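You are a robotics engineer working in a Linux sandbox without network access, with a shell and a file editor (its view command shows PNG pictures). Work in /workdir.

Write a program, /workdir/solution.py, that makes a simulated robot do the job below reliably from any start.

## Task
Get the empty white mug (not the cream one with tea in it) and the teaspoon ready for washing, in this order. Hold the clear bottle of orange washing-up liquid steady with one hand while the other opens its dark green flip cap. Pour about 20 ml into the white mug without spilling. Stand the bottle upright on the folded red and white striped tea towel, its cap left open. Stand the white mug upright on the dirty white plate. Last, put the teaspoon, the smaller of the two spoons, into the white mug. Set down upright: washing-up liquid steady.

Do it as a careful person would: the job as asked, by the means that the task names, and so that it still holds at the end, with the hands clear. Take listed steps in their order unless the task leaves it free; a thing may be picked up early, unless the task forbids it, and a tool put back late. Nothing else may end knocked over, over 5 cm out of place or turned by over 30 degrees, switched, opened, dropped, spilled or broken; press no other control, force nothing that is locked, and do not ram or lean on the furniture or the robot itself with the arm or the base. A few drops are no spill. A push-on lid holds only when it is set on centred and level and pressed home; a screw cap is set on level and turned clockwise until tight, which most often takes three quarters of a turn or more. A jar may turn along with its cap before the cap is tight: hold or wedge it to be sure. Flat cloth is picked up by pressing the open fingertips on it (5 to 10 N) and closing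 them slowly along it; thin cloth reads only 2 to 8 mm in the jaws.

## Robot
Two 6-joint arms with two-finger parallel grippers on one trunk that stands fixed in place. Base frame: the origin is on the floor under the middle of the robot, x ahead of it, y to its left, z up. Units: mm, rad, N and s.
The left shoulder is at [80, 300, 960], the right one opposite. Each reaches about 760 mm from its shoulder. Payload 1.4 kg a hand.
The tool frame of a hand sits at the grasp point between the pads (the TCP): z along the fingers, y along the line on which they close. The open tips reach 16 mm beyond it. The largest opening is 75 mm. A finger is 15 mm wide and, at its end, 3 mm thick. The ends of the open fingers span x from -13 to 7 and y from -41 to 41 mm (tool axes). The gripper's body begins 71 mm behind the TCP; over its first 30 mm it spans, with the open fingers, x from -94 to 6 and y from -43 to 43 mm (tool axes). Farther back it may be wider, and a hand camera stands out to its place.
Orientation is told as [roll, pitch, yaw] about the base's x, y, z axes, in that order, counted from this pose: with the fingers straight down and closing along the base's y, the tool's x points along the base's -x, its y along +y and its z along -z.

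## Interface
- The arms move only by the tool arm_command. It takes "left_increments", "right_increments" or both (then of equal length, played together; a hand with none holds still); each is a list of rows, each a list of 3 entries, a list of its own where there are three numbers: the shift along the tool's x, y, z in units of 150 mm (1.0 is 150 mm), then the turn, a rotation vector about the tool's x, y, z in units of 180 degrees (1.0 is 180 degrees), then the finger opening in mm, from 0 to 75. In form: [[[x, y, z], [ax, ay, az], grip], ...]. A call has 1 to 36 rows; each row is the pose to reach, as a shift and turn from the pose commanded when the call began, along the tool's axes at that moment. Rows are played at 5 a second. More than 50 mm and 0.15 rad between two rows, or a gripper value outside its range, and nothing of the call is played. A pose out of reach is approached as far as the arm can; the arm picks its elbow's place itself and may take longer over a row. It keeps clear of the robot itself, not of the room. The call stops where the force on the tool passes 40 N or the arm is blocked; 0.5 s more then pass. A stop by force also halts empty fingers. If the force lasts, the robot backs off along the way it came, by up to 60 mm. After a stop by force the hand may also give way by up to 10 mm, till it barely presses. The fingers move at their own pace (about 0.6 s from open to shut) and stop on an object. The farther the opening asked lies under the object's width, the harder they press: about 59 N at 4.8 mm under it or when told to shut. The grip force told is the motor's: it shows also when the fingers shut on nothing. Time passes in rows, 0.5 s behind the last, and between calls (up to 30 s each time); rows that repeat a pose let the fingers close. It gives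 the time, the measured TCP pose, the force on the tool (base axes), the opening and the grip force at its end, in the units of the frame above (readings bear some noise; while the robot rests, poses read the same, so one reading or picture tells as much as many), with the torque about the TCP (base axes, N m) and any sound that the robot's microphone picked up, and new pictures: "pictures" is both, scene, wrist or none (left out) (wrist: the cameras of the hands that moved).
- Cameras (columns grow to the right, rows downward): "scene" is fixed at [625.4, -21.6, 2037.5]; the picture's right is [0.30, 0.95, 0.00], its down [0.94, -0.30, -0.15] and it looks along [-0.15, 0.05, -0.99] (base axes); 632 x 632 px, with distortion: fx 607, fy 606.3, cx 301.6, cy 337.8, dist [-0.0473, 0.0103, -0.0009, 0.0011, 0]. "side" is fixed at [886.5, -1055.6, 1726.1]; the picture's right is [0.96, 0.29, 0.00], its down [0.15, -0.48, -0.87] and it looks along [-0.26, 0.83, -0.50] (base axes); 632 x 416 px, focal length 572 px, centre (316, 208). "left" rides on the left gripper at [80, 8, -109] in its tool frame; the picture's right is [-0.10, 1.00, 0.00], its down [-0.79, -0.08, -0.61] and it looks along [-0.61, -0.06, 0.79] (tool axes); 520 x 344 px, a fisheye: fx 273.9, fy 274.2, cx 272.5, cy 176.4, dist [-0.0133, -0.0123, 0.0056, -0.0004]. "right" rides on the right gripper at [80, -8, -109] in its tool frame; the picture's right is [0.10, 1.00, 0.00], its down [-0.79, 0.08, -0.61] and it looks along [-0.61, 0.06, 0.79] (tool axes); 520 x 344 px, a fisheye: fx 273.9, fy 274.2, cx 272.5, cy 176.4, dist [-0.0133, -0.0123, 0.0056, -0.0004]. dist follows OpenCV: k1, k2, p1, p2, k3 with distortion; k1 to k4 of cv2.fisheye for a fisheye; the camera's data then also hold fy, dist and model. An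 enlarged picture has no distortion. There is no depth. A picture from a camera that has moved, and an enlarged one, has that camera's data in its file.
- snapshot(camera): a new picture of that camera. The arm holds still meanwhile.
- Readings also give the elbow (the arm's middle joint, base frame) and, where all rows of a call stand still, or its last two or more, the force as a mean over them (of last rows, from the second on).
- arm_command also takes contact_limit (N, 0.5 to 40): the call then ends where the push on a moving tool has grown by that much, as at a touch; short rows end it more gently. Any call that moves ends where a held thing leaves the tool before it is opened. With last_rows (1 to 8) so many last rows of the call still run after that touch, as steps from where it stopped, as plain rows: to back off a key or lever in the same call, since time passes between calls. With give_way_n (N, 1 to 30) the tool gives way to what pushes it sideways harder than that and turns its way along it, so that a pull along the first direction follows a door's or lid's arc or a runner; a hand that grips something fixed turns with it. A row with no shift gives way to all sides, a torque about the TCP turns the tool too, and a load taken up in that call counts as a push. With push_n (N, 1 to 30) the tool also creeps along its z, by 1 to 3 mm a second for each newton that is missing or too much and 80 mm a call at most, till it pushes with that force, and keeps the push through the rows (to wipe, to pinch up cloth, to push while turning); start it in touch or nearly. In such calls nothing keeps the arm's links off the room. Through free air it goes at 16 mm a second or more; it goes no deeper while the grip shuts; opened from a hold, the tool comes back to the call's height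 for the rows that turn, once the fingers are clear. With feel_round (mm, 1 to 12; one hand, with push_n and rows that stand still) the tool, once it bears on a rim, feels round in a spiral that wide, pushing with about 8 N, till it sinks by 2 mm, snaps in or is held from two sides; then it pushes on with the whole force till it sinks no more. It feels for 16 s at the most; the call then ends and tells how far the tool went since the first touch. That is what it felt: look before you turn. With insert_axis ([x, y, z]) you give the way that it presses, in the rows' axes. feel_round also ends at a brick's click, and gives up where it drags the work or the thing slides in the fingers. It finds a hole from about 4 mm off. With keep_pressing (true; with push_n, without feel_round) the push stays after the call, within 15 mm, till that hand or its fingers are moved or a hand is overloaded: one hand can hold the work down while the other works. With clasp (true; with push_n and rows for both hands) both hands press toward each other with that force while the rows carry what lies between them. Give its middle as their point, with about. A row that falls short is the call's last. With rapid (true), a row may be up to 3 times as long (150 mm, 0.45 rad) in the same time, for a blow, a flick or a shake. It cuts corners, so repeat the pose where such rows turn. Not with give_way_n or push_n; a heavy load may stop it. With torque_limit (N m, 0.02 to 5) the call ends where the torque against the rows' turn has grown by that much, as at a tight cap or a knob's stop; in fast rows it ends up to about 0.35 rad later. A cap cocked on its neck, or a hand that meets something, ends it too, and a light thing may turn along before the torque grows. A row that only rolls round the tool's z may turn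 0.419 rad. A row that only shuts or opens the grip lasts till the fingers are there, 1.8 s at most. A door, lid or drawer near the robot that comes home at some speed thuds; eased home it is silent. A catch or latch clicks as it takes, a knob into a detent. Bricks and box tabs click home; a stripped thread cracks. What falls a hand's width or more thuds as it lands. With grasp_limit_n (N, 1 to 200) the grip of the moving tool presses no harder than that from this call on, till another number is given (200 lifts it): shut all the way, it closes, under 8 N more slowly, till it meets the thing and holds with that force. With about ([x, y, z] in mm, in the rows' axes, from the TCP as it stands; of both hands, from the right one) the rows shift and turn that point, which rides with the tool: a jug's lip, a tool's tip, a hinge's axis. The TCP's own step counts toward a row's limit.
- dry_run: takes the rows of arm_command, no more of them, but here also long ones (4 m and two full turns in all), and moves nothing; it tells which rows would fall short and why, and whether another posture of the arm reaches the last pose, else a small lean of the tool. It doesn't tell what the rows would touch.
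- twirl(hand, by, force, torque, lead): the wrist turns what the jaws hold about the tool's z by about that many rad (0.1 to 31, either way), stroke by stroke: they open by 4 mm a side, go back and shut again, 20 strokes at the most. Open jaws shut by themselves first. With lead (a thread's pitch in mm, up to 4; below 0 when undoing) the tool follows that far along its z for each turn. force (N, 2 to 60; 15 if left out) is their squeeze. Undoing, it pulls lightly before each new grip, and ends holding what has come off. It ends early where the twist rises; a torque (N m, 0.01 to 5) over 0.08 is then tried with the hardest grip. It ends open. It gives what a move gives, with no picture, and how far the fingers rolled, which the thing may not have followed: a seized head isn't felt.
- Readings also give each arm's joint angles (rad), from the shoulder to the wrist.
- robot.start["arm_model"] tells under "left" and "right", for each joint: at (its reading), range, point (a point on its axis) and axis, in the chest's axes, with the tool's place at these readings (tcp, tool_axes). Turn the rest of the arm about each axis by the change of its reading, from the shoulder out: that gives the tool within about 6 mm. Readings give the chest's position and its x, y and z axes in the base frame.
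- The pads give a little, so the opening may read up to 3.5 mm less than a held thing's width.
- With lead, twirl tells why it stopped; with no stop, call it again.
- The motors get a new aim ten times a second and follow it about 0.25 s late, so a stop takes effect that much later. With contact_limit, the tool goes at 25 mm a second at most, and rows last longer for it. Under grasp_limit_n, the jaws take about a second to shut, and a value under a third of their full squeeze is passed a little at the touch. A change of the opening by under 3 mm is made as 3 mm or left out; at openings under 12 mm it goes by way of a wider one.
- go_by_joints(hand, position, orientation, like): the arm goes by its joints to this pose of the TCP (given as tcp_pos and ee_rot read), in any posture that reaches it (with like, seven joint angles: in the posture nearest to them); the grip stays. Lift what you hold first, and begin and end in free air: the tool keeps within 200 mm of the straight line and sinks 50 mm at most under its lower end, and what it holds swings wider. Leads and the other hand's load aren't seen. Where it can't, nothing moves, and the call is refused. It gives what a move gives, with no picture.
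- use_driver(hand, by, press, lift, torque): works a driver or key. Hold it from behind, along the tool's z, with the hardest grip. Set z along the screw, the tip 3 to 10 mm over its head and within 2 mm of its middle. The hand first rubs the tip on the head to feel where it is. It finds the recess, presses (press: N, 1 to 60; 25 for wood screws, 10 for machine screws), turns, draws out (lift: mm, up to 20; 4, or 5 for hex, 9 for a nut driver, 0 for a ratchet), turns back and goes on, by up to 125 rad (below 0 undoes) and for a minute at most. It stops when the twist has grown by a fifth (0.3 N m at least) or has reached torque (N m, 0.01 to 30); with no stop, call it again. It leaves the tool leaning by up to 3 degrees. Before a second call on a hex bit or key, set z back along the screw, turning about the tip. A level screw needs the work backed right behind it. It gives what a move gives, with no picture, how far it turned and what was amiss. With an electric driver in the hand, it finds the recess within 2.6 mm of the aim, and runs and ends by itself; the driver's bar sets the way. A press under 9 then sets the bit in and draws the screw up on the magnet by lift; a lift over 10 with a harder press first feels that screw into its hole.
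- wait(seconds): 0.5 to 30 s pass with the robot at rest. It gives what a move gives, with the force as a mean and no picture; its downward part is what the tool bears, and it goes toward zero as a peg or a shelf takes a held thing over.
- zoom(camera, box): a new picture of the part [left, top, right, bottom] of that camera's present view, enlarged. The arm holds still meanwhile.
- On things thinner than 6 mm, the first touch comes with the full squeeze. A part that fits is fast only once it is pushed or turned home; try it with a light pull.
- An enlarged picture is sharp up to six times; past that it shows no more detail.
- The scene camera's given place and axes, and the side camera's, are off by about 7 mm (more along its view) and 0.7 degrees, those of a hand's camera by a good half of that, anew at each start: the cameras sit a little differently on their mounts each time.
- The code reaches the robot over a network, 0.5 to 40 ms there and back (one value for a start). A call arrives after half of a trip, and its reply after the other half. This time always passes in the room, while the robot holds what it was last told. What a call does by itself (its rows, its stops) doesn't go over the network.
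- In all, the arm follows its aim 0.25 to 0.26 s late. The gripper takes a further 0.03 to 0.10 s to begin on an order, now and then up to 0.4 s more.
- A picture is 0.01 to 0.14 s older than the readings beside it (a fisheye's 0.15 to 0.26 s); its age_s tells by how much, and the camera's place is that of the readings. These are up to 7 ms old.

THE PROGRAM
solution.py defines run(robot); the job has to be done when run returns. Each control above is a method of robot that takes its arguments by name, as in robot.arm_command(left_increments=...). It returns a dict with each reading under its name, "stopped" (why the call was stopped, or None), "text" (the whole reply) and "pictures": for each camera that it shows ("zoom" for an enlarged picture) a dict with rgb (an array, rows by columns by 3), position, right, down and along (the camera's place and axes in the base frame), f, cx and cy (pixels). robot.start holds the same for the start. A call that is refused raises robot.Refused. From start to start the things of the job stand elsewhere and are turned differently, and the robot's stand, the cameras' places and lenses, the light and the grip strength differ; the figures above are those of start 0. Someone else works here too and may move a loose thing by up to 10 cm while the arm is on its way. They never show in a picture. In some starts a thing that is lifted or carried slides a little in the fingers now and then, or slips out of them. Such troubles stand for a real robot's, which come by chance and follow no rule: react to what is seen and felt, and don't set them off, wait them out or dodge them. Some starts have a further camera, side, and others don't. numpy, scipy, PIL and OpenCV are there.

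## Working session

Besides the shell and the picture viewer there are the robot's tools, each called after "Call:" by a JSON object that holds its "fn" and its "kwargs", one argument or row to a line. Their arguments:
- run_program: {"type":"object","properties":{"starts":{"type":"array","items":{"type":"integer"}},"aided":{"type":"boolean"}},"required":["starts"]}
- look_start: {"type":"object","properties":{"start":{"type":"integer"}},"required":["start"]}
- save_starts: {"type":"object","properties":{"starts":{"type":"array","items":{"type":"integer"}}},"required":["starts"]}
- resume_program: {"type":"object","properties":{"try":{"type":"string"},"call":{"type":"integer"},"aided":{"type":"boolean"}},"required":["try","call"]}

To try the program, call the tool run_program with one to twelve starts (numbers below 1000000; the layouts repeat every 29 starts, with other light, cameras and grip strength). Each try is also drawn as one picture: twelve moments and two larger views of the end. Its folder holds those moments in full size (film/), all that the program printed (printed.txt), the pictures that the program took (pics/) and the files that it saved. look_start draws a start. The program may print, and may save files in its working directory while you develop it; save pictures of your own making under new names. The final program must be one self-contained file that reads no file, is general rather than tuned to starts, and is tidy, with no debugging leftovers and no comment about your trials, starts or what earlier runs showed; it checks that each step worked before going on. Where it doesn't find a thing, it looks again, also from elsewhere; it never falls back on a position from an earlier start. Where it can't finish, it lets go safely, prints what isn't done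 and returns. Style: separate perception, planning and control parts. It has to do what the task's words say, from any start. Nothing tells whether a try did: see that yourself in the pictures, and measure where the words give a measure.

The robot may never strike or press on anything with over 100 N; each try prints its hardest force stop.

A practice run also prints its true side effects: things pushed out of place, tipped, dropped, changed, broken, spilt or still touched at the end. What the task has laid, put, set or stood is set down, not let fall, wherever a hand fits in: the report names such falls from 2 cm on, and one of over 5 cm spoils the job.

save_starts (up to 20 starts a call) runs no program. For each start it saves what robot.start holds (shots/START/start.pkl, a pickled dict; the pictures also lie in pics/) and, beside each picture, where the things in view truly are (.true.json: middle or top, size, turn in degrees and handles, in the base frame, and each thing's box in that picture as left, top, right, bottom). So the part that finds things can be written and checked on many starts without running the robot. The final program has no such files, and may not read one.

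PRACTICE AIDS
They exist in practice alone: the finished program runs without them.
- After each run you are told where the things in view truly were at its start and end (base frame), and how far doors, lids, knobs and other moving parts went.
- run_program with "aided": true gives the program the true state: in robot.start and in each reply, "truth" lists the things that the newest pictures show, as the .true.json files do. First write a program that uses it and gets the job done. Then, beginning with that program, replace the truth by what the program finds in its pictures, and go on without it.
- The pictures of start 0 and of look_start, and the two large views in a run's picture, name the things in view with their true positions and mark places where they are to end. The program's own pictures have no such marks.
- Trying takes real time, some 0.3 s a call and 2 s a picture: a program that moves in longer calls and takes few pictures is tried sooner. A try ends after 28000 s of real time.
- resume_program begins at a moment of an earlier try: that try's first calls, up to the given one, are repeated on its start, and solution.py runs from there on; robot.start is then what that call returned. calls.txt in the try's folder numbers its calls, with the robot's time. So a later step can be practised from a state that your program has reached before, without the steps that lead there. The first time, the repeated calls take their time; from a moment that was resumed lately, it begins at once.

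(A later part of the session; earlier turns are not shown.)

Call:
{"fn": "run_program", "kwargs": {
  "starts": [291,292,293,296,297,298,299,304,305,307,308,309]
}}

```text
start 291: the program ran to its end; ended at 378 s after 286 calls; force stops 0; side effects: none; picture: runs/066_start291/film.png
truly, at the start (base frame, mm): washing-up liquid bottle middle [552.0, 100.0, 1007.0], turned 33.0 degrees; flip lid middle [553.0, 99.0, 1118.0], turned to -0.0 degrees (shut 0.0, open 150.0); mug middle [584.0, 368.0, 947.0], turned 82.0 degrees; folded tea towel middle [723.0, -13.0, 908.0], turned -165.0 degrees; side plate middle [500.0, -108.0, 910.0], turned 88.0 degrees; teaspoon middle [582.0, -306.0, 907.0], turned -173.0 degrees; cutlery drawer middle [609.0, 150.0, 754.0], slid to 0.0 (shut 0.0, open 400.0); food cupboard door middle [424.0, -351.0, 503.0], turned to 0.0 degrees (shut 0.0, open 100.0); tumbler middle [600.0, -570.0, 946.0], turned -90.0 degrees; utensil drawer middle [608.0, 150.0, 600.0], slid to 0.0 (shut 0.0, open 400.0)
truly, at the end (base frame, mm): washing-up liquid bottle middle [718.0, -11.0, 1023.0], turned -9.0 degrees; flip lid middle [723.0, 17.0, 1135.0], turned to 150.0 degrees (shut 0.0, open 150.0); mug middle [499.0, -92.0, 954.0], turned 69.0 degrees; folded tea towel middle [724.0, -13.0, 908.0], turned -164.0 degrees; side plate middle [500.0, -108.0, 910.0], turned 88.0 degrees; teaspoon middle [549.0, -109.0, 974.0], turned -3.0 degrees
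truly, parts that move: flip lid turns from 0 (shut) to 150 (open) degrees: -0 at the start, -0 to 150 on the way, 150 at the end; cutlery drawer slides from 0 (shut) to 400 (open) mm: 0 at the start, 0 to 0 on the way, 0 at the end; food cupboard door turns from 0 (shut) to 100 (open) degrees: 0 at the start, 0 to 0 on the way, 0 at the end; utensil drawer slides from 0 (shut) to 400 (open) mm: 0 at the start, 0 to 0 on the way, 0 at the end; kettle lid turns from 0 (shut) to 82 (open) degrees: -0 at the start, -0 to -0 on the way, -0 at the end; kettle switch turns from 0 (shut) to 14 (open) degrees: 0 at the start, 0 to 0 on the way, 0 at the end

start 292: the program ran to its end; ended at 304 s after 222 calls; force stops 0; side effects: none; picture: runs/066_start292/film.png
truly, at the start (base frame, mm): washing-up liquid bottle middle [455.0, 171.0, 1007.0], turned 75.0 degrees; flip lid middle [456.0, 171.0, 1118.0], turned to -0.0 degrees (shut 0.0, open 150.0); mug middle [612.0, 261.0, 947.0], turned 20.0 degrees; folded tea towel middle [720.0, 70.0, 908.0], turned -90.0 degrees; side plate middle [530.0, -70.0, 910.0], turned -90.0 degrees; teaspoon middle [550.0, -269.0, 907.0], turned 155.0 degrees; cutlery drawer middle [609.0, 200.0, 754.0], slid to 0.0 (shut 0.0, open 400.0); tumbler middle [600.0, -520.0, 946.0], turned -90.0 degrees; food cupboard door middle [424.0, -301.0, 503.0], turned to 0.0 degrees (shut 0.0, open 100.0); utensil drawer middle [608.0, 200.0, 600.0], slid to 0.0 (shut 0.0, open 400.0); mug middle [740.0, -320.0, 947.0], turned -125.0 degrees
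truly, at the end (base frame, mm): washing-up liquid bottle middle [707.0, 64.0, 1023.0], turned 28.0 degrees; flip lid middle [694.0, 88.0, 1138.0], turned to 136.7 degrees (shut 0.0, open 150.0); mug middle [547.0, -62.0, 954.0], turned 17.0 degrees; folded tea towel middle [722.0, 71.0, 908.0], turned -90.0 degrees; side plate middle [530.0, -70.0, 910.0], turned -90.0 degrees; teaspoon middle [546.0, -52.0, 977.0], turned -132.0 degrees; tumbler middle [600.0, -520.0, 946.0], turned -90.0 degrees
truly, parts that move: flip lid turns from 0 (shut) to 150 (open) degrees: -0 at the start, -0 to 136.7 on the way, 136.7 at the end; cutlery drawer slides from 0 (shut) to 400 (open) mm: 0 at the start, 0 to 0 on the way, 0 at the end; food cupboard door turns from 0 (shut) to 100 (open) degrees: 0 at the start, 0 to 0 on the way, 0 at the end; utensil drawer slides from 0 (shut) to 400 (open) mm: 0 at the start, 0 to 0 on the way, 0 at the end; kettle lid turns from 0 (shut) to 82 (open) degrees: -0 at the start, -0 to -0 on the way, -0 at the end; kettle switch turns from 0 (shut) to 14 (open) degrees: 0 at the start, 0 to 0 on the way, 0 at the end

start 293: the program ran to its end; ended at 249 s after 185 calls; force stops 0; side effects: none; picture: runs/066_start293/film.png
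truly, at the start (base frame, mm): washing-up liquid bottle middle [468.0, 137.0, 1007.0], turned 148.0 degrees; flip lid middle [469.0, 138.0, 1118.0], turned to -0.0 degrees (shut 0.0, open 150.0); mug middle [460.0, 298.0, 947.0], turned -115.0 degrees; folded tea towel middle [785.0, 105.0, 908.0], turned -155.0 degrees; side plate middle [561.0, -38.0, 910.0], turned -2.0 degrees; teaspoon middle [537.0, -188.0, 907.0], turned -11.0 degrees; cutlery drawer middle [609.0, 250.0, 754.0], slid to 0.0 (shut 0.0, open 400.0); tumbler middle [600.0, -470.0, 946.0], turned -90.0 degrees; food cupboard door middle [424.0, -251.0, 503.0], turned to 0.0 degrees (shut 0.0, open 100.0); utensil drawer middle [608.0, 250.0, 600.0], slid to 0.0 (shut 0.0, open 400.0); mug middle [740.0, -270.0, 947.0], turned -125.0 degrees
truly, at the end (base frame, mm): washing-up liquid bottle middle [765.0, 112.0, 1023.0], turned 168.0 degrees; flip lid middle [759.0, 86.0, 1137.0], turned to 140.0 degrees (shut 0.0, open 150.0); mug middle [557.0, -55.0, 954.0], turned -115.0 degrees; folded tea towel middle [786.0, 105.0, 908.0], turned -155.0 degrees; side plate middle [561.0, -38.0, 910.0], turned -2.0 degrees; teaspoon middle [539.0, -34.0, 979.0], turned 8.0 degrees; tumbler middle [600.0, -470.0, 946.0], turned -90.0 degrees
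truly, parts that move: flip lid turns from 0 (shut) to 150 (open) degrees: -0 at the start, -0 to 140 on the way, 140 at the end; cutlery drawer slides from 0 (shut) to 400 (open) mm: 0 at the start, 0 to 0 on the way, 0 at the end; food cupboard door turns from 0 (shut) to 100 (open) degrees: 0 at the start, 0 to 0 on the way, 0 at the end; utensil drawer slides from 0 (shut) to 400 (open) mm: 0 at the start, 0 to 0 on the way, 0 at the end; kettle switch turns from 0 (shut) to 14 (open) degrees: 0 at the start, 0 to 0 on the way, 0 at the end; kettle lid turns from 0 (shut) to 82 (open) degrees: -0 at the start, -0 to -0 on the way, -0 at the end

start 296: the program ran to its end; ended at 437 s after 347 calls; force stops 0; side effects: none; picture: runs/066_start296/film.png
truly, at the start (base frame, mm): washing-up liquid bottle middle [481.0, 16.0, 1007.0], turned -10.0 degrees; flip lid middle [481.0, 15.0, 1118.0], turned to -0.0 degrees (shut 0.0, open 150.0); mug middle [514.0, 175.0, 947.0], turned 33.0 degrees; folded tea towel middle [749.0, -61.0, 908.0], turned 126.0 degrees; side plate middle [468.0, -175.0, 910.0], turned 6.0 degrees; teaspoon middle [492.0, -377.0, 907.0], turned -160.0 degrees; cutlery drawer middle [559.0, 100.0, 754.0], slid to 0.0 (shut 0.0, open 400.0); food cupboard door middle [374.0, -401.0, 503.0], turned to 0.0 degrees (shut 0.0, open 100.0); tumbler middle [550.0, -620.0, 946.0], turned -90.0 degrees; mug middle [690.0, -420.0, 947.0], turned -125.0 degrees; spoon middle [705.0, 285.0, 909.0], turned -16.0 degrees; mug middle [730.0, -260.0, 947.0], turned -70.0 degrees; utensil drawer middle [558.0, 100.0, 600.0], slid to 0.0 (shut 0.0, open 400.0); fork middle [725.0, 375.0, 911.0], turned 18.0 degrees
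truly, at the end (base frame, mm): washing-up liquid bottle middle [743.0, -64.0, 1023.0], turned 23.0 degrees; flip lid middle [732.0, -39.0, 1136.0], turned to 147.3 degrees (shut 0.0, open 150.0); mug middle [491.0, -164.0, 954.0], turned 37.0 degrees; folded tea towel middle [751.0, -61.0, 908.0], turned 126.0 degrees; side plate middle [468.0, -175.0, 910.0], turned 6.0 degrees; teaspoon middle [498.0, -175.0, 977.0], turned -172.0 degrees
truly, parts that move: flip lid turns from 0 (shut) to 150 (open) degrees: -0 at the start, -0 to 148.2 on the way, 147.3 at the end; cutlery drawer slides from 0 (shut) to 400 (open) mm: 0 at the start, 0 to 0 on the way, 0 at the end; food cupboard door turns from 0 (shut) to 100 (open) degrees: 0 at the start, 0 to 0 on the way, 0 at the end; utensil drawer slides from 0 (shut) to 400 (open) mm: 0 at the start, 0 to 0 on the way, 0 at the end; kettle lid turns from 0 (shut) to 82 (open) degrees: -0 at the start, -0 to -0 on the way, -0 at the end; kettle switch turns from 0 (shut) to 14 (open) degrees: 0 at the start, 0 to 0 on the way, 0 at the end
Looking again, as the bottle has slid in the fingers.
Looking again, as the mug has slipped.

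start 297: the program ran to its end; ended at 337 s after 257 calls; force stops 0; side effects: none; picture: runs/066_start297/film.png
truly, at the start (base frame, mm): washing-up liquid bottle middle [470.0, 174.0, 1007.0], turned -61.0 degrees; flip lid middle [469.0, 173.0, 1118.0], turned to -0.0 degrees (shut 0.0, open 150.0); mug middle [437.0, 323.0, 947.0], turned 106.0 degrees; folded tea towel middle [780.0, 116.0, 908.0], turned 69.0 degrees; side plate middle [530.0, -20.0, 910.0], turned -90.0 degrees; teaspoon middle [497.0, -281.0, 907.0], turned -3.0 degrees; cutlery drawer middle [609.0, 250.0, 754.0], slid to 0.0 (shut 0.0, open 400.0); tumbler middle [600.0, -470.0, 946.0], turned -90.0 degrees; food cupboard door middle [424.0, -251.0, 503.0], turned to 0.0 degrees (shut 0.0, open 100.0); utensil drawer middle [608.0, 250.0, 600.0], slid to 0.0 (shut 0.0, open 400.0); mug middle [740.0, -270.0, 947.0], turned -125.0 degrees
truly, at the end (base frame, mm): washing-up liquid bottle middle [771.0, 120.0, 1023.0], turned 173.0 degrees; flip lid middle [768.0, 92.0, 1135.0], turned to 150.0 degrees (shut 0.0, open 150.0); mug middle [521.0, 4.0, 954.0], turned 109.0 degrees; folded tea towel middle [782.0, 115.0, 908.0], turned 69.0 degrees; side plate middle [530.0, -20.0, 910.0], turned -90.0 degrees; teaspoon middle [527.0, -37.0, 978.0], turned 66.0 degrees; tumbler middle [600.0, -470.0, 946.0], turned -90.0 degrees
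truly, parts that move: flip lid turns from 0 (shut) to 150 (open) degrees: -0 at the start, -0 to 150 on the way, 150 at the end; cutlery drawer slides from 0 (shut) to 400 (open) mm: 0 at the start, 0 to 0 on the way, 0 at the end; food cupboard door turns from 0 (shut) to 100 (open) degrees: 0 at the start, 0 to 0 on the way, 0 at the end; utensil drawer slides from 0 (shut) to 400 (open) mm: 0 at the start, 0 to 0 on the way, 0 at the end; kettle lid turns from 0 (shut) to 82 (open) degrees: -0 at the start, -0 to -0 on the way, -0 at the end; kettle switch turns from 0 (shut) to 14 (open) degrees: 0 at the start, 0 to 0 on the way, 0 at the end

start 298: the program ran to its end; ended at 258 s after 210 calls; force stops 0; side effects: none; picture: runs/066_start298/film.png
truly, at the start (base frame, mm): washing-up liquid bottle middle [440.0, 146.0, 1007.0], turned -30.0 degrees; flip lid middle [439.0, 145.0, 1118.0], turned to -0.0 degrees (shut 0.0, open 150.0); mug middle [463.0, 447.0, 947.0], turned 102.0 degrees; folded tea towel middle [683.0, 62.0, 908.0], turned -134.0 degrees; side plate middle [446.0, -65.0, 910.0], turned -178.0 degrees; teaspoon middle [501.0, -285.0, 907.0], turned 23.0 degrees; cutlery drawer middle [559.0, 200.0, 754.0], slid to 0.0 (shut 0.0, open 400.0); tumbler middle [550.0, -520.0, 946.0], turned -90.0 degrees; food cupboard door middle [374.0, -301.0, 503.0], turned to 0.0 degrees (shut 0.0, open 100.0); mug middle [690.0, -320.0, 947.0], turned -125.0 degrees; utensil drawer middle [558.0, 200.0, 600.0], slid to 0.0 (shut 0.0, open 400.0); spoon middle [705.0, 385.0, 909.0], turned -16.0 degrees; mug middle [730.0, -160.0, 947.0], turned -70.0 degrees
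truly, at the end (base frame, mm): washing-up liquid bottle middle [682.0, 65.0, 1023.0], turned 5.0 degrees; flip lid middle [680.0, 93.0, 1135.0], turned to 149.1 degrees (shut 0.0, open 150.0); mug middle [439.0, -46.0, 954.0], turned 100.0 degrees; folded tea towel middle [683.0, 62.0, 908.0], turned -134.0 degrees; side plate middle [446.0, -65.0, 910.0], turned -178.0 degrees; teaspoon middle [439.0, -38.0, 979.0], turned -85.0 degrees; tumbler middle [550.0, -520.0, 946.0], turned -90.0 degrees; mug middle [690.0, -320.0, 947.0], turned -125.0 degrees
truly, parts that move: flip lid turns from 0 (shut) to 150 (open) degrees: -0 at the start, -0 to 149.1 on the way, 149.1 at the end; cutlery drawer slides from 0 (shut) to 400 (open) mm: 0 at the start, 0 to 0 on the way, 0 at the end; food cupboard door turns from 0 (shut) to 100 (open) degrees: 0 at the start, 0 to 0 on the way, 0 at the end; utensil drawer slides from 0 (shut) to 400 (open) mm: 0 at the start, 0 to 0 on the way, 0 at the end; kettle switch turns from 0 (shut) to 14 (open) degrees: 0 at the start, 0 to 0 on the way, 0 at the end; kettle lid turns from 0 (shut) to 82 (open) degrees: -0 at the start, -0 to -0 on the way, -0 at the end

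start 299: the program ran to its end; ended at 322 s after 236 calls; force stops 0; side effects: none; picture: runs/066_start299/film.png
truly, at the start (base frame, mm): washing-up liquid bottle middle [500.0, 98.0, 1007.0], turned 26.0 degrees; flip lid middle [501.0, 97.0, 1118.0], turned to -0.0 degrees (shut 0.0, open 150.0); mug middle [531.0, 391.0, 947.0], turned 112.0 degrees; folded tea towel middle [770.0, 70.0, 908.0], turned -90.0 degrees; side plate middle [580.0, -70.0, 910.0], turned -90.0 degrees; teaspoon middle [502.0, -249.0, 907.0], turned 150.0 degrees; cutlery drawer middle [659.0, 200.0, 754.0], slid to 0.0 (shut 0.0, open 400.0); tumbler middle [650.0, -520.0, 946.0], turned -90.0 degrees; food cupboard door middle [474.0, -301.0, 503.0], turned to 0.0 degrees (shut 0.0, open 100.0); utensil drawer middle [658.0, 200.0, 600.0], slid to 0.0 (shut 0.0, open 400.0); mug middle [790.0, -320.0, 947.0], turned -125.0 degrees; spoon middle [805.0, 385.0, 909.0], turned -16.0 degrees
truly, at the end (base frame, mm): washing-up liquid bottle middle [771.0, 72.0, 1023.0], turned 165.0 degrees; flip lid middle [764.0, 45.0, 1135.0], turned to 150.0 degrees (shut 0.0, open 150.0); mug middle [583.0, -66.0, 954.0], turned 109.0 degrees; folded tea towel middle [772.0, 70.0, 908.0], turned -90.0 degrees; side plate middle [580.0, -70.0, 910.0], turned -90.0 degrees; teaspoon middle [603.0, -61.0, 980.0], turned -124.0 degrees
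truly, parts that move: flip lid turns from 0 (shut) to 150 (open) degrees: -0 at the start, -0 to 150 on the way, 150 at the end; cutlery drawer slides from 0 (shut) to 400 (open) mm: 0 at the start, 0 to 0 on the way, 0 at the end; food cupboard door turns from 0 (shut) to 100 (open) degrees: 0 at the start, 0 to 0 on the way, 0 at the end; utensil drawer slides from 0 (shut) to 400 (open) mm: 0 at the start, 0 to 0 on the way, 0 at the end; kettle lid turns from 0 (shut) to 82 (open) degrees: -0 at the start, -0 to -0 on the way, -0 at the end

start 304: the program ran to its end; ended at 282 s after 222 calls; force stops 0; side effects: none; picture: runs/066_start304/film.png
truly, at the start (base frame, mm): washing-up liquid bottle middle [520.0, -44.0, 1007.0], turned -134.0 degrees; flip lid middle [519.0, -43.0, 1118.0], turned to -0.0 degrees (shut 0.0, open 150.0); mug middle [485.0, 294.0, 947.0], turned -163.0 degrees; folded tea towel middle [777.0, -106.0, 908.0], turned -33.0 degrees; side plate middle [530.0, -220.0, 910.0], turned -90.0 degrees; teaspoon middle [467.0, -366.0, 907.0], turned 173.0 degrees; cutlery drawer middle [609.0, 50.0, 754.0], slid to 0.0 (shut 0.0, open 400.0); food cupboard door middle [424.0, -451.0, 503.0], turned to 0.0 degrees (shut 0.0, open 100.0)
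truly, at the end (base frame, mm): washing-up liquid bottle middle [764.0, -105.0, 1023.0], turned -161.0 degrees; flip lid middle [773.0, -132.0, 1135.0], turned to 150.0 degrees (shut 0.0, open 150.0); mug middle [516.0, -232.0, 954.0], turned -139.0 degrees; folded tea towel middle [778.0, -106.0, 908.0], turned -33.0 degrees; side plate middle [530.0, -220.0, 910.0], turned -90.0 degrees; teaspoon middle [544.0, -203.0, 978.0], turned -143.0 degrees
truly, parts that move: flip lid turns from 0 (shut) to 150 (open) degrees: -0 at the start, -0 to 150 on the way, 150 at the end; cutlery drawer slides from 0 (shut) to 400 (open) mm: 0 at the start, 0 to 0 on the way, 0 at the end; food cupboard door turns from 0 (shut) to 100 (open) degrees: 0 at the start, 0 to 0 on the way, 0 at the end; utensil drawer slides from 0 (shut) to 400 (open) mm: 0 at the start, 0 to 0 on the way, 0 at the end; kettle lid turns from 0 (shut) to 82 (open) degrees: -0 at the start, -0 to -0 on the way, -0 at the end; kettle switch turns from 0 (shut) to 14 (open) degrees: 0 at the start, 0 to 0 on the way, 0 at the end

start 305: the program ran to its end; ended at 381 s after 290 calls; force stops 0; side effects: none; picture: runs/066_start305/film.png
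truly, at the start (base frame, mm): washing-up liquid bottle middle [541.0, 88.0, 1007.0], turned -1.0 degrees; flip lid middle [541.0, 87.0, 1118.0], turned to -0.0 degrees (shut 0.0, open 150.0); mug middle [482.0, 236.0, 947.0], turned 34.0 degrees; folded tea towel middle [788.0, 59.0, 908.0], turned -140.0 degrees; side plate middle [530.0, -70.0, 910.0], turned -90.0 degrees; teaspoon middle [559.0, -358.0, 907.0], turned 149.0 degrees; cutlery drawer middle [609.0, 200.0, 754.0], slid to 0.0 (shut 0.0, open 400.0); tumbler middle [600.0, -520.0, 946.0], turned -90.0 degrees; food cupboard door middle [424.0, -301.0, 503.0], turned to 0.0 degrees (shut 0.0, open 100.0); utensil drawer middle [608.0, 200.0, 600.0], slid to 0.0 (shut 0.0, open 400.0); mug middle [740.0, -320.0, 947.0], turned -125.0 degrees
truly, at the end (base frame, mm): washing-up liquid bottle middle [771.0, 61.0, 1023.0], turned -17.0 degrees; flip lid middle [779.0, 86.0, 1138.0], turned to 137.1 degrees (shut 0.0, open 150.0); mug middle [541.0, -60.0, 954.0], turned 34.0 degrees; folded tea towel middle [790.0, 58.0, 908.0], turned -140.0 degrees; side plate middle [530.0, -70.0, 910.0], turned -90.0 degrees; teaspoon middle [548.0, -73.0, 977.0], turned 173.0 degrees; tumbler middle [600.0, -520.0, 946.0], turned -90.0 degrees
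truly, parts that move: flip lid turns from 0 (shut) to 150 (open) degrees: -0 at the start, -0 to 137.1 on the way, 137.1 at the end; cutlery drawer slides from 0 (shut) to 400 (open) mm: 0 at the start, 0 to 0 on the way, 0 at the end; food cupboard door turns from 0 (shut) to 100 (open) degrees: 0 at the start, 0 to 0 on the way, 0 at the end; utensil drawer slides from 0 (shut) to 400 (open) mm: 0 at the start, 0 to 0 on the way, 0 at the end; kettle lid turns from 0 (shut) to 82 (open) degrees: -0 at the start, -0 to -0 on the way, -0 at the end; kettle switch turns from 0 (shut) to 14 (open) degrees: 0 at the start, 0 to 0 on the way, 0 at the end

start 307: the program ran to its end; ended at 298 s after 224 calls; force stops 0; side effects: none; picture: runs/066_start307/film.png
truly, at the start (base frame, mm): washing-up liquid bottle middle [486.0, 53.0, 1007.0], turned 41.0 degrees; flip lid middle [487.0, 52.0, 1118.0], turned to -0.0 degrees (shut 0.0, open 150.0); mug middle [497.0, 259.0, 947.0], turned -37.0 degrees; folded tea towel middle [755.0, -103.0, 908.0], turned -38.0 degrees; side plate middle [480.0, -183.0, 910.0], turned 85.0 degrees; teaspoon middle [573.0, -458.0, 907.0], turned 99.0 degrees; cutlery drawer middle [609.0, 50.0, 754.0], slid to 0.0 (shut 0.0, open 400.0); food cupboard door middle [424.0, -451.0, 503.0], turned to 0.0 degrees (shut 0.0, open 100.0)
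truly, at the end (base frame, mm): washing-up liquid bottle middle [756.0, -98.0, 1023.0], turned 38.0 degrees; flip lid middle [739.0, -76.0, 1136.0], turned to 144.5 degrees (shut 0.0, open 150.0); mug middle [492.0, -186.0, 954.0], turned -37.0 degrees; folded tea towel middle [757.0, -102.0, 908.0], turned -38.0 degrees; side plate middle [480.0, -183.0, 910.0], turned 85.0 degrees; teaspoon middle [492.0, -153.0, 980.0], turned -110.0 degrees
truly, parts that move: flip lid turns from 0 (shut) to 150 (open) degrees: -0 at the start, -0 to 144.5 on the way, 144.5 at the end; cutlery drawer slides from 0 (shut) to 400 (open) mm: 0 at the start, 0 to 0 on the way, 0 at the end; food cupboard door turns from 0 (shut) to 100 (open) degrees: 0 at the start, 0 to 0 on the way, 0 at the end; kettle lid turns from 0 (shut) to 82 (open) degrees: -0 at the start, -0 to -0 on the way, -0 at the end; kettle switch turns from 0 (shut) to 14 (open) degrees: 0 at the start, 0 to 0 on the way, 0 at the end; utensil drawer slides from 0 (shut) to 400 (open) mm: 0 at the start, 0 to 0 on the way, 0 at the end

start 308: the program ran to its end; ended at 260 s after 192 calls; force stops 0; side effects: none; picture: runs/066_start308/film.png
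truly, at the start (base frame, mm): washing-up liquid bottle middle [528.0, -388.0, 1007.0], turned -11.0 degrees; flip lid middle [528.0, -389.0, 1118.0], turned to -0.0 degrees (shut 0.0, open 150.0); mug middle [689.0, -148.0, 947.0], turned 85.0 degrees; folded tea towel middle [585.0, -614.0, 908.0], turned -51.0 degrees; side plate middle [269.0, -577.0, 910.0], turned 140.0 degrees; teaspoon middle [119.0, -643.0, 907.0], turned -54.0 degrees; cutlery drawer middle [572.0, -360.0, 754.0], slid to 0.0 (shut 0.0, open 400.0); utensil drawer middle [572.0, -359.0, 600.0], slid to 0.0 (shut 0.0, open 400.0)
truly, at the end (base frame, mm): washing-up liquid bottle middle [579.0, -617.0, 1023.0], turned 5.0 degrees; flip lid middle [576.0, -589.0, 1135.0], turned to 150.0 degrees (shut 0.0, open 150.0); mug middle [275.0, -565.0, 954.0], turned 64.0 degrees; folded tea towel middle [587.0, -615.0, 908.0], turned -51.0 degrees; side plate middle [269.0, -577.0, 910.0], turned 140.0 degrees; teaspoon middle [267.0, -585.0, 983.0], turned 2.0 degrees
truly, parts that move: flip lid turns from 0 (shut) to 150 (open) degrees: -0 at the start, -0 to 150 on the way, 150 at the end; cutlery drawer slides from 0 (shut) to 400 (open) mm: 0 at the start, 0 to 0 on the way, 0 at the end; utensil drawer slides from 0 (shut) to 400 (open) mm: 0 at the start, 0 to 0 on the way, 0 at the end; kettle switch turns from 0 (shut) to 14 (open) degrees: 0 at the start, 0 to 0 on the way, 0 at the end; kettle lid turns from 0 (shut) to 82 (open) degrees: -0 at the start, -0 to -0 on the way, -0 at the end; food cupboard door turns from 0 (shut) to 100 (open) degrees: 0 at the start, 0 to 0 on the way, 0 at the end

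start 309: the program ran to its end; ended at 659 s after 449 calls; force stops 0; side effects: none; picture: runs/066_start309/film.png
truly, at the start (base frame, mm): washing-up liquid bottle middle [560.0, 196.0, 1007.0], turned 38.0 degrees; flip lid middle [561.0, 195.0, 1118.0], turned to -0.0 degrees (shut 0.0, open 150.0); mug middle [503.0, 405.0, 947.0], turned 166.0 degrees; folded tea towel middle [764.0, 24.0, 908.0], turned -99.0 degrees; side plate middle [497.0, -120.0, 910.0], turned -119.0 degrees; teaspoon middle [549.0, -367.0, 907.0], turned -84.0 degrees; cutlery drawer middle [609.0, 150.0, 754.0], slid to 0.0 (shut 0.0, open 400.0); tumbler middle [600.0, -570.0, 946.0], turned -90.0 degrees; food cupboard door middle [424.0, -351.0, 503.0], turned to 0.0 degrees (shut 0.0, open 100.0); utensil drawer middle [608.0, 150.0, 600.0], slid to 0.0 (shut 0.0, open 400.0); mug middle [740.0, -370.0, 947.0], turned -125.0 degrees
truly, at the end (base frame, mm): washing-up liquid bottle middle [744.0, 27.0, 1023.0], turned 160.0 degrees; flip lid middle [734.0, 1.0, 1135.0], turned to 150.0 degrees (shut 0.0, open 150.0); mug middle [497.0, -127.0, 954.0], turned 139.0 degrees; folded tea towel middle [765.0, 24.0, 908.0], turned -99.0 degrees; side plate middle [497.0, -120.0, 910.0], turned -119.0 degrees; teaspoon middle [533.0, -143.0, 978.0], turned -173.0 degrees
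truly, parts that move: flip lid turns from 0 (shut) to 150 (open) degrees: -0 at the start, -0 to 150 on the way, 150 at the end; cutlery drawer slides from 0 (shut) to 400 (open) mm: 0 at the start, 0 to 0 on the way, 0 at the end; food cupboard door turns from 0 (shut) to 100 (open) degrees: 0 at the start, 0 to 0 on the way, 0 at the end; utensil drawer slides from 0 (shut) to 400 (open) mm: 0 at the start, 0 to 0 on the way, 0 at the end; kettle lid turns from 0 (shut) to 82 (open) degrees: -0 at the start, -0 to -0 on the way, -0 at the end; kettle switch turns from 0 (shut) to 14 (open) degrees: 0 at the start, 0 to 0 on the way, 0 at the end
Looking again, as the bottle has slipped.
Looking again, as the bottle has been taken too often.
```

```bash
cd /workdir && export PYTHONPATH=$PYTHONPATH:.:dev && cat dev/t_lv.py && python3 dev/t_lv.py 066; for s in runs/066_*; do echo $s; cat $s/printed.txt; done
```

```text
# last look into the mug before the spoon, per run
exec(open('dev/t_s6.py').read().split("ims=[]")[0])
import json
ims=[]
for run in sorted(glob.glob('runs/%s_*'%sys.argv[1])):
    run=run[5:]; got=[]
    for f in sorted(glob.glob(f'runs/{run}/pics/*_zoom.json')):
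        if json.load(open(f))['position'][2]<1800: continue
        v=View(pic(f[5:-5])); G=standing(*centre_of(v,970))
        if v.agreement(rim_outline(),G,8.)<.04: continue
        got.append((f,v,G))
    good=[]
    for f,v,G in got[-6:]:
        s=v.fit(rim_outline(),G,spread(5,3))
        if s.score>.5: good.append((f,v,s))
    for f,v,s in (good[-4:-3] or good[:1])+good[-1:]:
        u=v.project(transform(s.pose,80*UP)); h=int(62*v.scale(place_of(s.pose))); M=np.array([[125/h,0,125-125/h*u[0]],[0,125/h,125-125/h*u[1]]])
        ims.append(lab(cv2.warpAffine(v.picture['rgb'],M,(250,250),flags=cv2.INTER_AREA),run[9:]+' '+f[-13:-10]))
sheet(ims,6,'view/a.png')
runs/066_start291
runs/066_start292
runs/066_start293
runs/066_start296
Looking again, as the bottle has slid in the fingers.
Looking again, as the mug has slipped.
runs/066_start297
runs/066_start298
runs/066_start299
runs/066_start304
runs/066_start305
runs/066_start307
runs/066_start308
runs/066_start309
Looking again, as the bottle has slipped.
Looking again, as the bottle has been taken too often.
```

View /workdir/runs/066_start291/film.png

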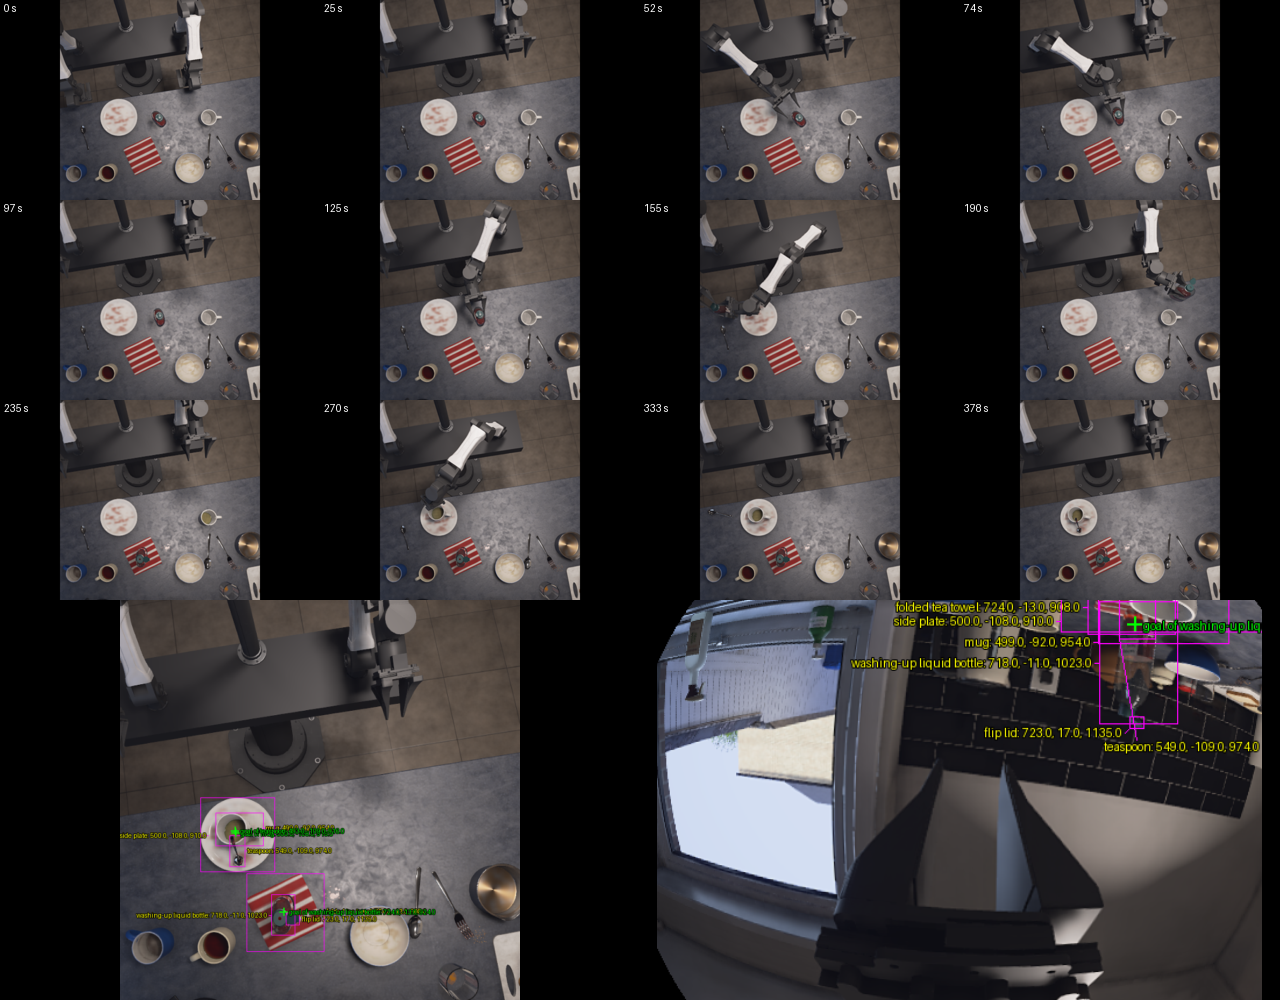

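View /workdir/view/a.png

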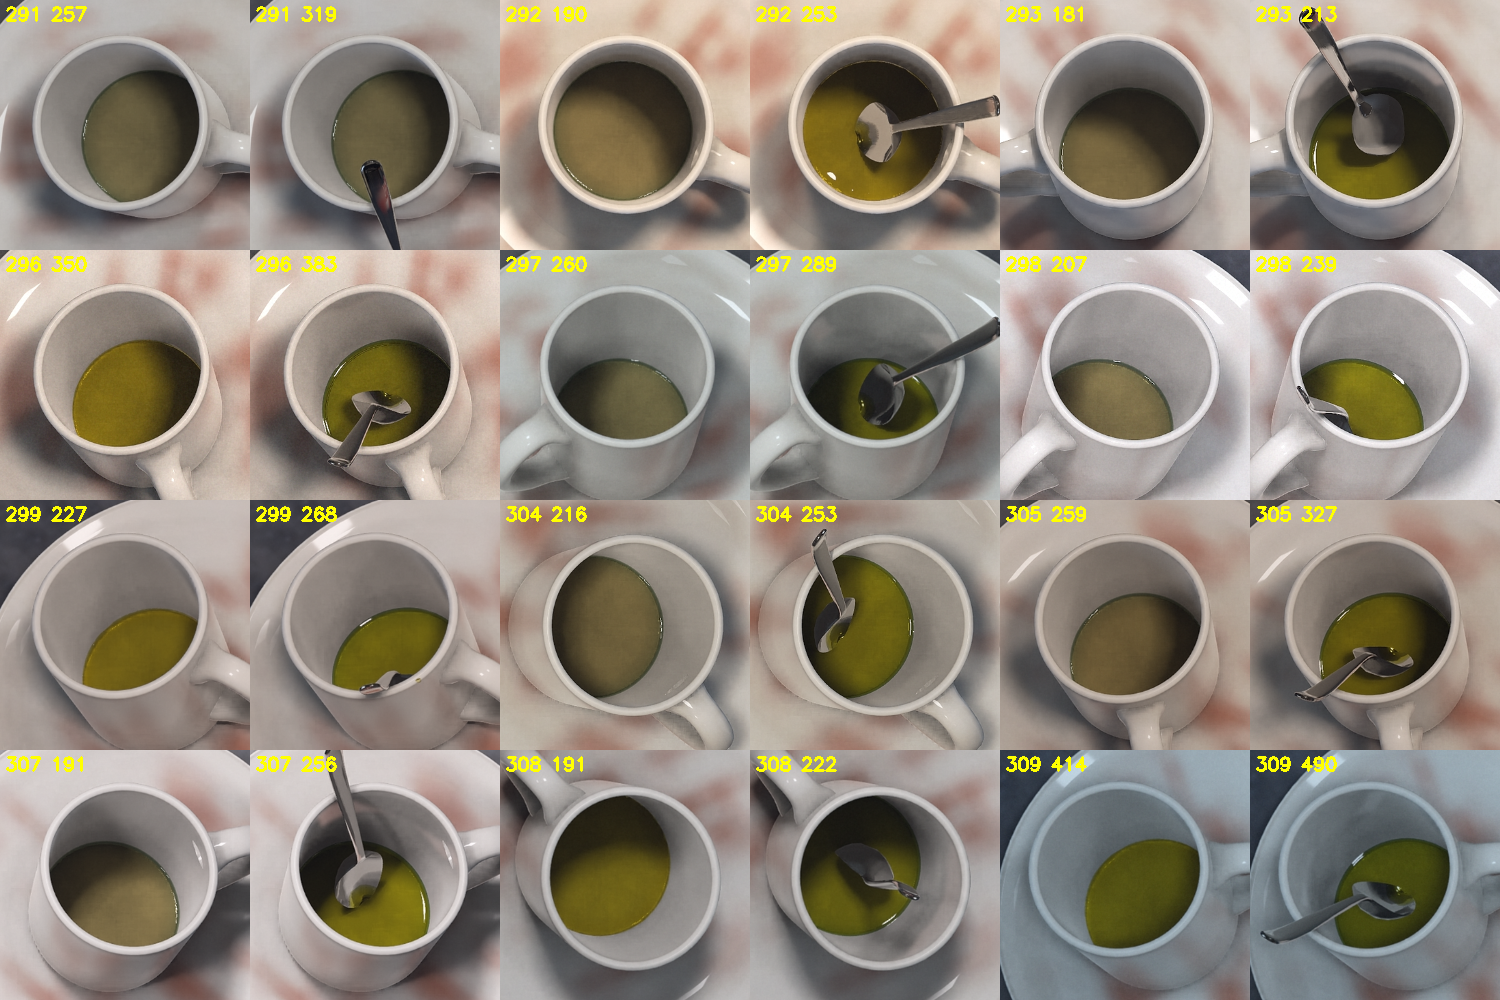

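```bash
cd /workdir && sed -n 159,520p src/30_planning.py
```

```text
class Planner:
    """unrest shakes up the choice of grasps, so that one that has failed is not tried over and over."""

    def __init__(self, scene, arms):
        self.scene, self.arms, self.unrest = scene, arms, 0.0
        self.random = np.random.default_rng(0)

    def other(self, arm):
        return next(other for other in self.arms if other is not arm)

    # --- Room and reach

    def room(self, balls, without=None, floor=0.0):
        """The least gap between balls and the scene without one thing. floor is added to their gaps to the worktop."""
        height = balls[..., 2] - WORKTOP
        gaps = [height + floor, prism_distance(look_up(self.scene.clutter, cells(balls)), height, -500, CLUTTER_HEIGHT)]
        for name, pose in self.scene.poses.items():
            if name == without:
                continue
            local = transform(inverse(pose), balls[..., :3])
            parts = PRISMS[name] + (PRISMS["open lid"] if name == "bottle" and self.scene.lid_angle > 0 else [])
            for start, end, hollow, thickness, bottom, top in parts:
                line, point = np.subtract(end, start), local[..., :2] - start
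                nearest = (point @ line / (line @ line + 1e-9)).clip(0, 1)[..., None] * line
                sideways = abs(length(point - nearest) - hollow) - thickness
                gaps.append(prism_distance(sideways, local[..., 2], bottom or -500, top))
        return (np.min(gaps, 0) - balls[..., 3]).min(-1)

    def rate(self, arm, poses, opening, name, load=None, beside=None, least_slack=0.04, touching=False, tight=False):
        """The merit of each run of hand poses [n, k, 4, 4] at a thing, by its room and its slack to the joints'
        limits. The fingers may be touching the worktop, and where it is tight they may graze other things."""
        joints, slack = arm.model.solve(poses)
        merits, slack = np.full(len(poses), -np.inf), slack.min(-1) - least_slack
        for batch in np.array_split(np.flatnonzero(slack > 0), 1 + (slack > 0).sum() // 200):
            if not len(batch):
                continue
            balls = arm_balls(arm.model, joints[batch], opening, load)
            fingers = np.arange(balls.shape[-2]) < 2 * len(FINGER)
            balls[..., 3] -= tight * (4 + 6 * fingers)
            room = self.room(balls, name, touching * AMPLE_ROOM * fingers)
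            if beside is not None:
                room = np.minimum(room, ball_distance(balls, beside[batch, None]))
            room = room.min(-1)
            merit = np.sqrt(room.clip(0, AMPLE_ROOM) / AMPLE_ROOM) * 2 + np.sqrt(slack[batch].clip(0, 0.3) / 0.3)
            merits[batch] = np.where(room > LEAST_ROOM, merit, -np.inf)
        return merits

    def rate_hold(self, arm, name, hands, tight=False, **options):
        """The merit of taking or leaving a standing thing with these hand poses."""
        poses = np.stack([hands, poised(name, hands), shift(z=LIFT) @ hands], 1)
        opening = (TIGHT_OPENING if tight else OPENING)[name]
        return self.rate(arm, poses, opening, name, touching=name == "spoon", tight=tight, **options)

    def finger_opening(self, arm, name, grasp):
        """How far the fingers open to take a thing."""
        roomy = self.rate_hold(arm, name, self.scene.poses[name] @ grasp[None])[0] > -np.inf
        return (OPENING if roomy else TIGHT_OPENING)[name]

    def free_spots(self, name, count, arms):
        """Poses within these arms' range in which a thing can stand on bare worktop that has been seen."""
        random = np.random.default_rng(0)
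        places = GRID[::3, ::3][self.scene.bare[::3, ::3] > 15]
        places = places[np.all([length(places - arm.model.origin[:2]) < 730 for arm in arms], 0)]
        if not len(places):
            return np.zeros((0, 4, 4))
        spots = standing(*random.choice(places, count).T, random.uniform(-np.pi, np.pi, count))
        footprint = placed(spots, BALLS[name] * [1, 1, 0, 1])
        on_top = (look_up(self.scene.bare, cells(footprint)) - footprint[..., 3]).min(-1)
        return spots[(on_top > 18) & (self.room(footprint, name, floor=500) > 20)]

    def travel(self, name, spots):
        """The cost of moving a thing to each spot."""
        here = self.scene.poses[name]
        return length(place_of(spots) - place_of(here)) / 600 + abs(wrap(yaw_of(spots) - yaw_of(here))) / 8

    # --- Tasks: each tells how well an arm can do it with a given grasp

    def opening(self, arm, grasp):
        """Where the bottle is to stand while the other hand opens it, and that hand's yaw in the bottle's frame."""
        if by_collar(grasp):
            return Choice()
        stations = np.concatenate([self.scene.poses["bottle"][None], self.free_spots("bottle", 5000, self.arms)])
        holding = self.rate_hold(arm, "bottle", stations @ grasp) - self.travel("bottle", stations)
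        holding[0] += 0.3
        stations, holding = stations[holding > -np.inf], holding[holding > -np.inf]
        skews = rad(np.arange(-40, 41, 10))
        station, skew = (index.ravel() for index in np.indices((len(stations), len(skews))))
        yaws = (np.pi if grasp[0, 2] > 0 else 0) + skews[skew]
        holder = arm_balls(arm.model, arm.model.solve(stations @ grasp)[0], BOTTLE_THICKNESS)
        merits = self.rate(self.other(arm), lid_moves(stations[station], yaws), LID_OPENING, "bottle",
                           beside=holder[station])
        merits = (merits + holding[station]) / 2 - skews[skew] ** 2
        return best_of(merits, list(zip(stations[station], yaws)))

    def pour(self, arm, grasp):
        """How the frame of pouring() is to be turned about the mug."""
        if by_collar(grasp):
            return Choice()
        spots = self.scene.poses["mug"] @ turn("z", rad(np.arange(0, 360, 6)))
        hands = pouring(spots, rad([0, 20, 45, 60, 72, 85, 106])) @ grasp
        merits = self.rate(arm, hands, BOTTLE_THICKNESS, "bottle", load=("bottle", grasp))
        return best_of(merits - self.travel("bottle", hands[:, 0] @ inverse(grasp)) / 2, spots)

    def standing_on(self, name, support):
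        return lambda arm, grasp: self.stand(arm, grasp, name, support)

    def stand(self, arm, grasp, name, support):
        """Where the bottle is to stand on the towel, or the mug on the plate."""
        centre = self.scene.poses[support]
        shorts = np.arange(0, 55, 3) if support == "towel" else np.array([0, 8])
        short, yaw = (grid.ravel() for grid in np.meshgrid(shorts, rad(np.arange(0, 360, 4))))
        inward = arm.model.origin[:2] - place_of(centre)[:2]
        spots = standing(*(place_of(centre)[:2] + short[:, None] * inward / length(inward)).T, yaw,
                         WORKTOP + SUPPORT_HEIGHT[support])
        merits = self.rate_hold(arm, name, spots @ grasp, least_slack=0.0 if support == "towel" else 0.04)
        return best_of(merits - short / 40 - (short / 28) ** 4 - self.travel(name, spots) / 2, spots)

    def insert(self, arm, grasp):
        """How the spoon goes into the mug: the arguments of spoon_in_mug()."""
        leanings = [(0, 0)] + list(product(rad(np.arange(0, 360, 45)), rad([10, 20])))
        ways = np.array([(*leaning, spin, height) for leaning, spin, height in
                         product(leanings, rad(np.arange(0, 360, 15)), (1.0, 12.0))])
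        over, inside = np.moveaxis(spoon_in_mug(self.scene.poses["mug"], *ways.T) @ grasp, 1, 0)
        poses = np.stack([over, inside, poised("spoon in mug", inside)], 1)
        return best_of(self.rate(arm, poses, OPENING["spoon"], "spoon") - 3 * ways[:, 1] ** 2 - ways[:, 3] / 30, ways)

    # --- Choosing hand and grasp

    def usable_grasps(self, name, pose):
        """The grasps and their costs, but for those that an open lid or the worktop is in the way of."""
        grasps, costs = grasps_of(name)
        usable = ~by_collar(grasps) | (self.scene.lid_angle == 0)
        usable &= place_of(pose @ grasps @ TIP_CORNER)[:, 2] > WORKTOP - 3
        return grasps[usable], costs[usable] + self.random.uniform(0, self.unrest, usable.sum())

    def next_hold(self, name, task, then=None):
        """How to take a thing for a task, and if possible for the task then as well: (arm, grasp, None), or
        (arm, grasp, spot) where it is first to be put down at spot and taken anew."""
        def worth(arm, grasp):
            merit = task(arm, grasp).merit
            return merit - 1.5 * (then is not None and merit > -np.inf and then(arm, grasp).merit < 0.3)

        def ranked(holds):
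            return sorted((hold for hold in holds if hold[2] > -np.inf), key=lambda hold: -hold[2])

        def new_holds(tight):
            grasps, costs = self.usable_grasps(name, self.scene.poses[name])
            hands = self.scene.poses[name] @ grasps
            return ranked((arm, grasp, merit) for arm in self.arms
                          for grasp, merit in zip(grasps, self.rate_hold(arm, name, hands, tight) - costs))

        takes = [(arm, arm.grasp, 0.0) for arm in self.arms if arm.held == name] or new_holds(False) or new_holds(True)
        if not takes:
            raise Trouble(f"no hand can take the {name} where it is")
        worths = [worth(arm, grasp) for arm, grasp, _ in takes]
        best = np.argmax(np.add(worths, [merit for _, _, merit in takes]))
        if worths[best] < 1.0:
            uses = ranked((arm, grasp, worth(arm, grasp) - cost) for arm in self.arms
                          for grasp, cost in zip(*self.usable_grasps(name, standing(0, 0))))
            uses = [use for use in uses if use[2] > worths[best] + 0.6]
            relay = self.relay(name, takes[:30], uses[:16], 1500) or self.relay(name, takes, uses[:60], 6000)
            if relay:
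                return relay.plan
        if worths[best] == -np.inf:
            raise Trouble(f"no hold on the {name} would serve")
        return *takes[best][:2], None

    def relay(self, name, takes, uses, count):
        """The best spot to put a thing with one of the holds takes, so that one of the holds uses can be had."""
        best = Choice()
        for pair in product(self.arms, repeat=2):
            spots = self.free_spots(name, count, pair)
            first, second = ([hold for hold in holds if hold[0] is arm] for holds, arm in zip((takes, uses), pair))
            if first and second and len(spots):
                leaving, retaking = (np.array([self.rate_hold(arm, name, spots @ grasp, least_slack=0.08) + merit
                                               for arm, grasp, merit in holds]) for holds in (first, second))
                choice = best_of(leaving.max(0) + retaking.max(0) - self.travel(name, spots),
                                 [(*first[take][:2], spot) for take, spot in zip(leaving.argmax(0), spots)])
                best = max(best, choice, key=lambda entry: entry.merit)
        return best

    def rest(self, arm):
        """Where the held thing can be put down."""
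        spots = self.free_spots(arm.held, 6000, [arm])
        choice = best_of(self.rate_hold(arm, arm.held, spots @ arm.grasp) - 2 * self.travel(arm.held, spots), spots)
        if not choice:
            raise Trouble(f"there is no place to put the {arm.held} down")
        return choice.plan

    @staticmethod
    def retreat(arm):
        """The joint path on which an empty hand comes away from what it was at: up if it points down, else back.
        At the end of its reach it is raised from the shoulder."""
        steps = [(50, 0), (35, 0), (35, 25), (15, 45)] if arm.pose[2, 2] < -0.35 else [(12, 50), (0, 45), (25, 25)]
        for up, back in steps:
            path, slack = arm.model.solve(straight(arm.pose, shift(z=up) @ arm.pose @ shift(z=-back)))
            if slack[-1] > -0.08 and slack.min() > min(-0.08, slack[0] - 0.02):
                return path
        return np.linspace(arm.joints, arm.joints - [0, 0.09, 0, 0, 0, 0], 8)

    def viewpoint(self, arm, name, then):
        """Joint angles from which the hand's camera sees a thing from a safe distance, near the hand pose then."""
        height, best_pitch = VIEWS[name]
        yaw, pitch, distance = np.array(list(product(rad(np.arange(-180, 180, 10)), rad(np.arange(-20, 21, 10)),
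                                                     (110, 150, 200, 260, 330)))).T
        hands = shift(*transform(self.scene.poses[name], height * UP)) @ pointing(yaw, best_pitch + pitch)
        joints, slack = arm.model.solve(hands @ shift(z=-distance))
        joints, costs = joints[slack > 0.05], (4 * abs(pitch) + distance / 150)[slack > 0.05]
        if not len(joints):
            return Choice()
        costs += length(joints - arm.model.solve(then)[0]) - self.clearance(arm, joints).clip(max=55) / 10
        return best_of(-costs, joints)

    # --- Ways

    def clearance(self, arm, joints):
        """The gap between the arm, with what it holds, and everything else."""
        other = self.other(arm)
        balls = arm_balls(arm.model, joints, arm.gap, (arm.held, arm.grasp) if arm.held else None)
        robot = np.vstack([arm_balls(other.model, other.joints, other.gap), MAST])
        return np.minimum(self.room(balls, arm.held), ball_distance(balls, robot))

    def free_way(self, arm, goal):
        """A joint path through free air."""
        start = arm.joints
        between = start + self.random.uniform(0, 1, (120, 1)) * (goal - start)
        raised = arm.model.solve(shift(*self.random.uniform((-120, -60, 20), (20, 60, 200), (120, 3)).T)
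                                 @ arm.model.pose(between))[0]
        vias = np.vstack([raised, between + self.random.normal(0, 0.35, (120, 6)), [PARKED]])
        vias = vias[((vias > arm.model.LIMITS[0] + 0.1) & (vias < arm.model.LIMITS[1] - 0.1)).all(-1)]
        return self._way(arm, start, goal, vias, (500, 450, 350, 220, 170, 110), 45,
                         lambda joints: (joints, np.ones(len(joints))))

    def carrying_way(self, arm, start, goal):
        """A joint path that takes the held thing, upright and low, from one raised pose to another."""
        ahead = np.arctan2(arm.grasp[1, 2], arm.grasp[0, 2])
        start, goal = (np.array([*place_of(pose), wrap(yaw_of(pose) + ahead)]) for pose in (start, goal))
        vias = start + self.random.uniform(0, 1, (300, 1)) * (goal - start)
        vias += self.random.normal(0, 1, (300, 4)) * (90, 90, 0, 0.5)
        vias[:, 2] += self.random.choice([0, 0, 15, 25], 300)
        vias = np.vstack([[end + [0, 0, rise, 0] for end in (start, goal) for rise in (25, 95, 130)], vias])

        def solve(states):
            return arm.model.solve(standing(*states[:, :2].T, states[:, 3] - ahead, states[:, 2]) @ arm.grasp)
        return self._way(arm, start, goal, vias, (1, 1, 3, 150), 24, solve)

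    def _way(self, arm, start, goal, vias, weights, wanted, solve):
        """The shortest chain of straight legs that keeps the wanted gap, or less where the ends have less."""
        def gaps(states):
            joints, slack = solve(states)
            return np.where(slack > least_slack, self.clearance(arm, joints), -np.inf)

        def leg(a, b):
            return np.linspace(a, b, 2 + int(length((b - a) * weights) / 12))

        least_slack = min(*solve(np.array([start, goal]))[1], 0) - 0.03
        ends, via_gaps = gaps(np.array([start, goal])), gaps(vias)
        for gap, growth, count in ((wanted, 0.25, 50), (wanted * 0.6, 0.08, 80), (LEAST_ROOM, 0.0, 200)):
            def blocked(states):
                near_ends = (ends - 3 + growth * length((states[:, None] - [start, goal]) * weights)).min(-1)
                return gaps(states) < np.minimum(gap, near_ends)

            nodes = np.vstack([start, goal, vias[via_gaps > gap][:count]])
            costs, clear = length((nodes[:, None] - nodes) * weights) + 30, set()
            while True:
                before = dijkstra(costs, indices=1, return_predecessors=True)[1]
                chain = [0]
                while before[chain[-1]] >= 0:
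                    chain.append(before[chain[-1]])
                legs = list(zip(chain, chain[1:]))
                if not legs:
                    break
                if clear.issuperset(legs):
                    return solve(np.vstack([leg(nodes[a], nodes[b]) for a, b in legs]))[0]
                for a, b in set(legs) - clear:
                    if blocked(leg(nodes[a], nodes[b])).any():
                        costs[a, b] = costs[b, a] = 0
                    else:
                        clear.add((a, b))
        raise Trouble(f"the {arm.side} arm finds no clear way")
```

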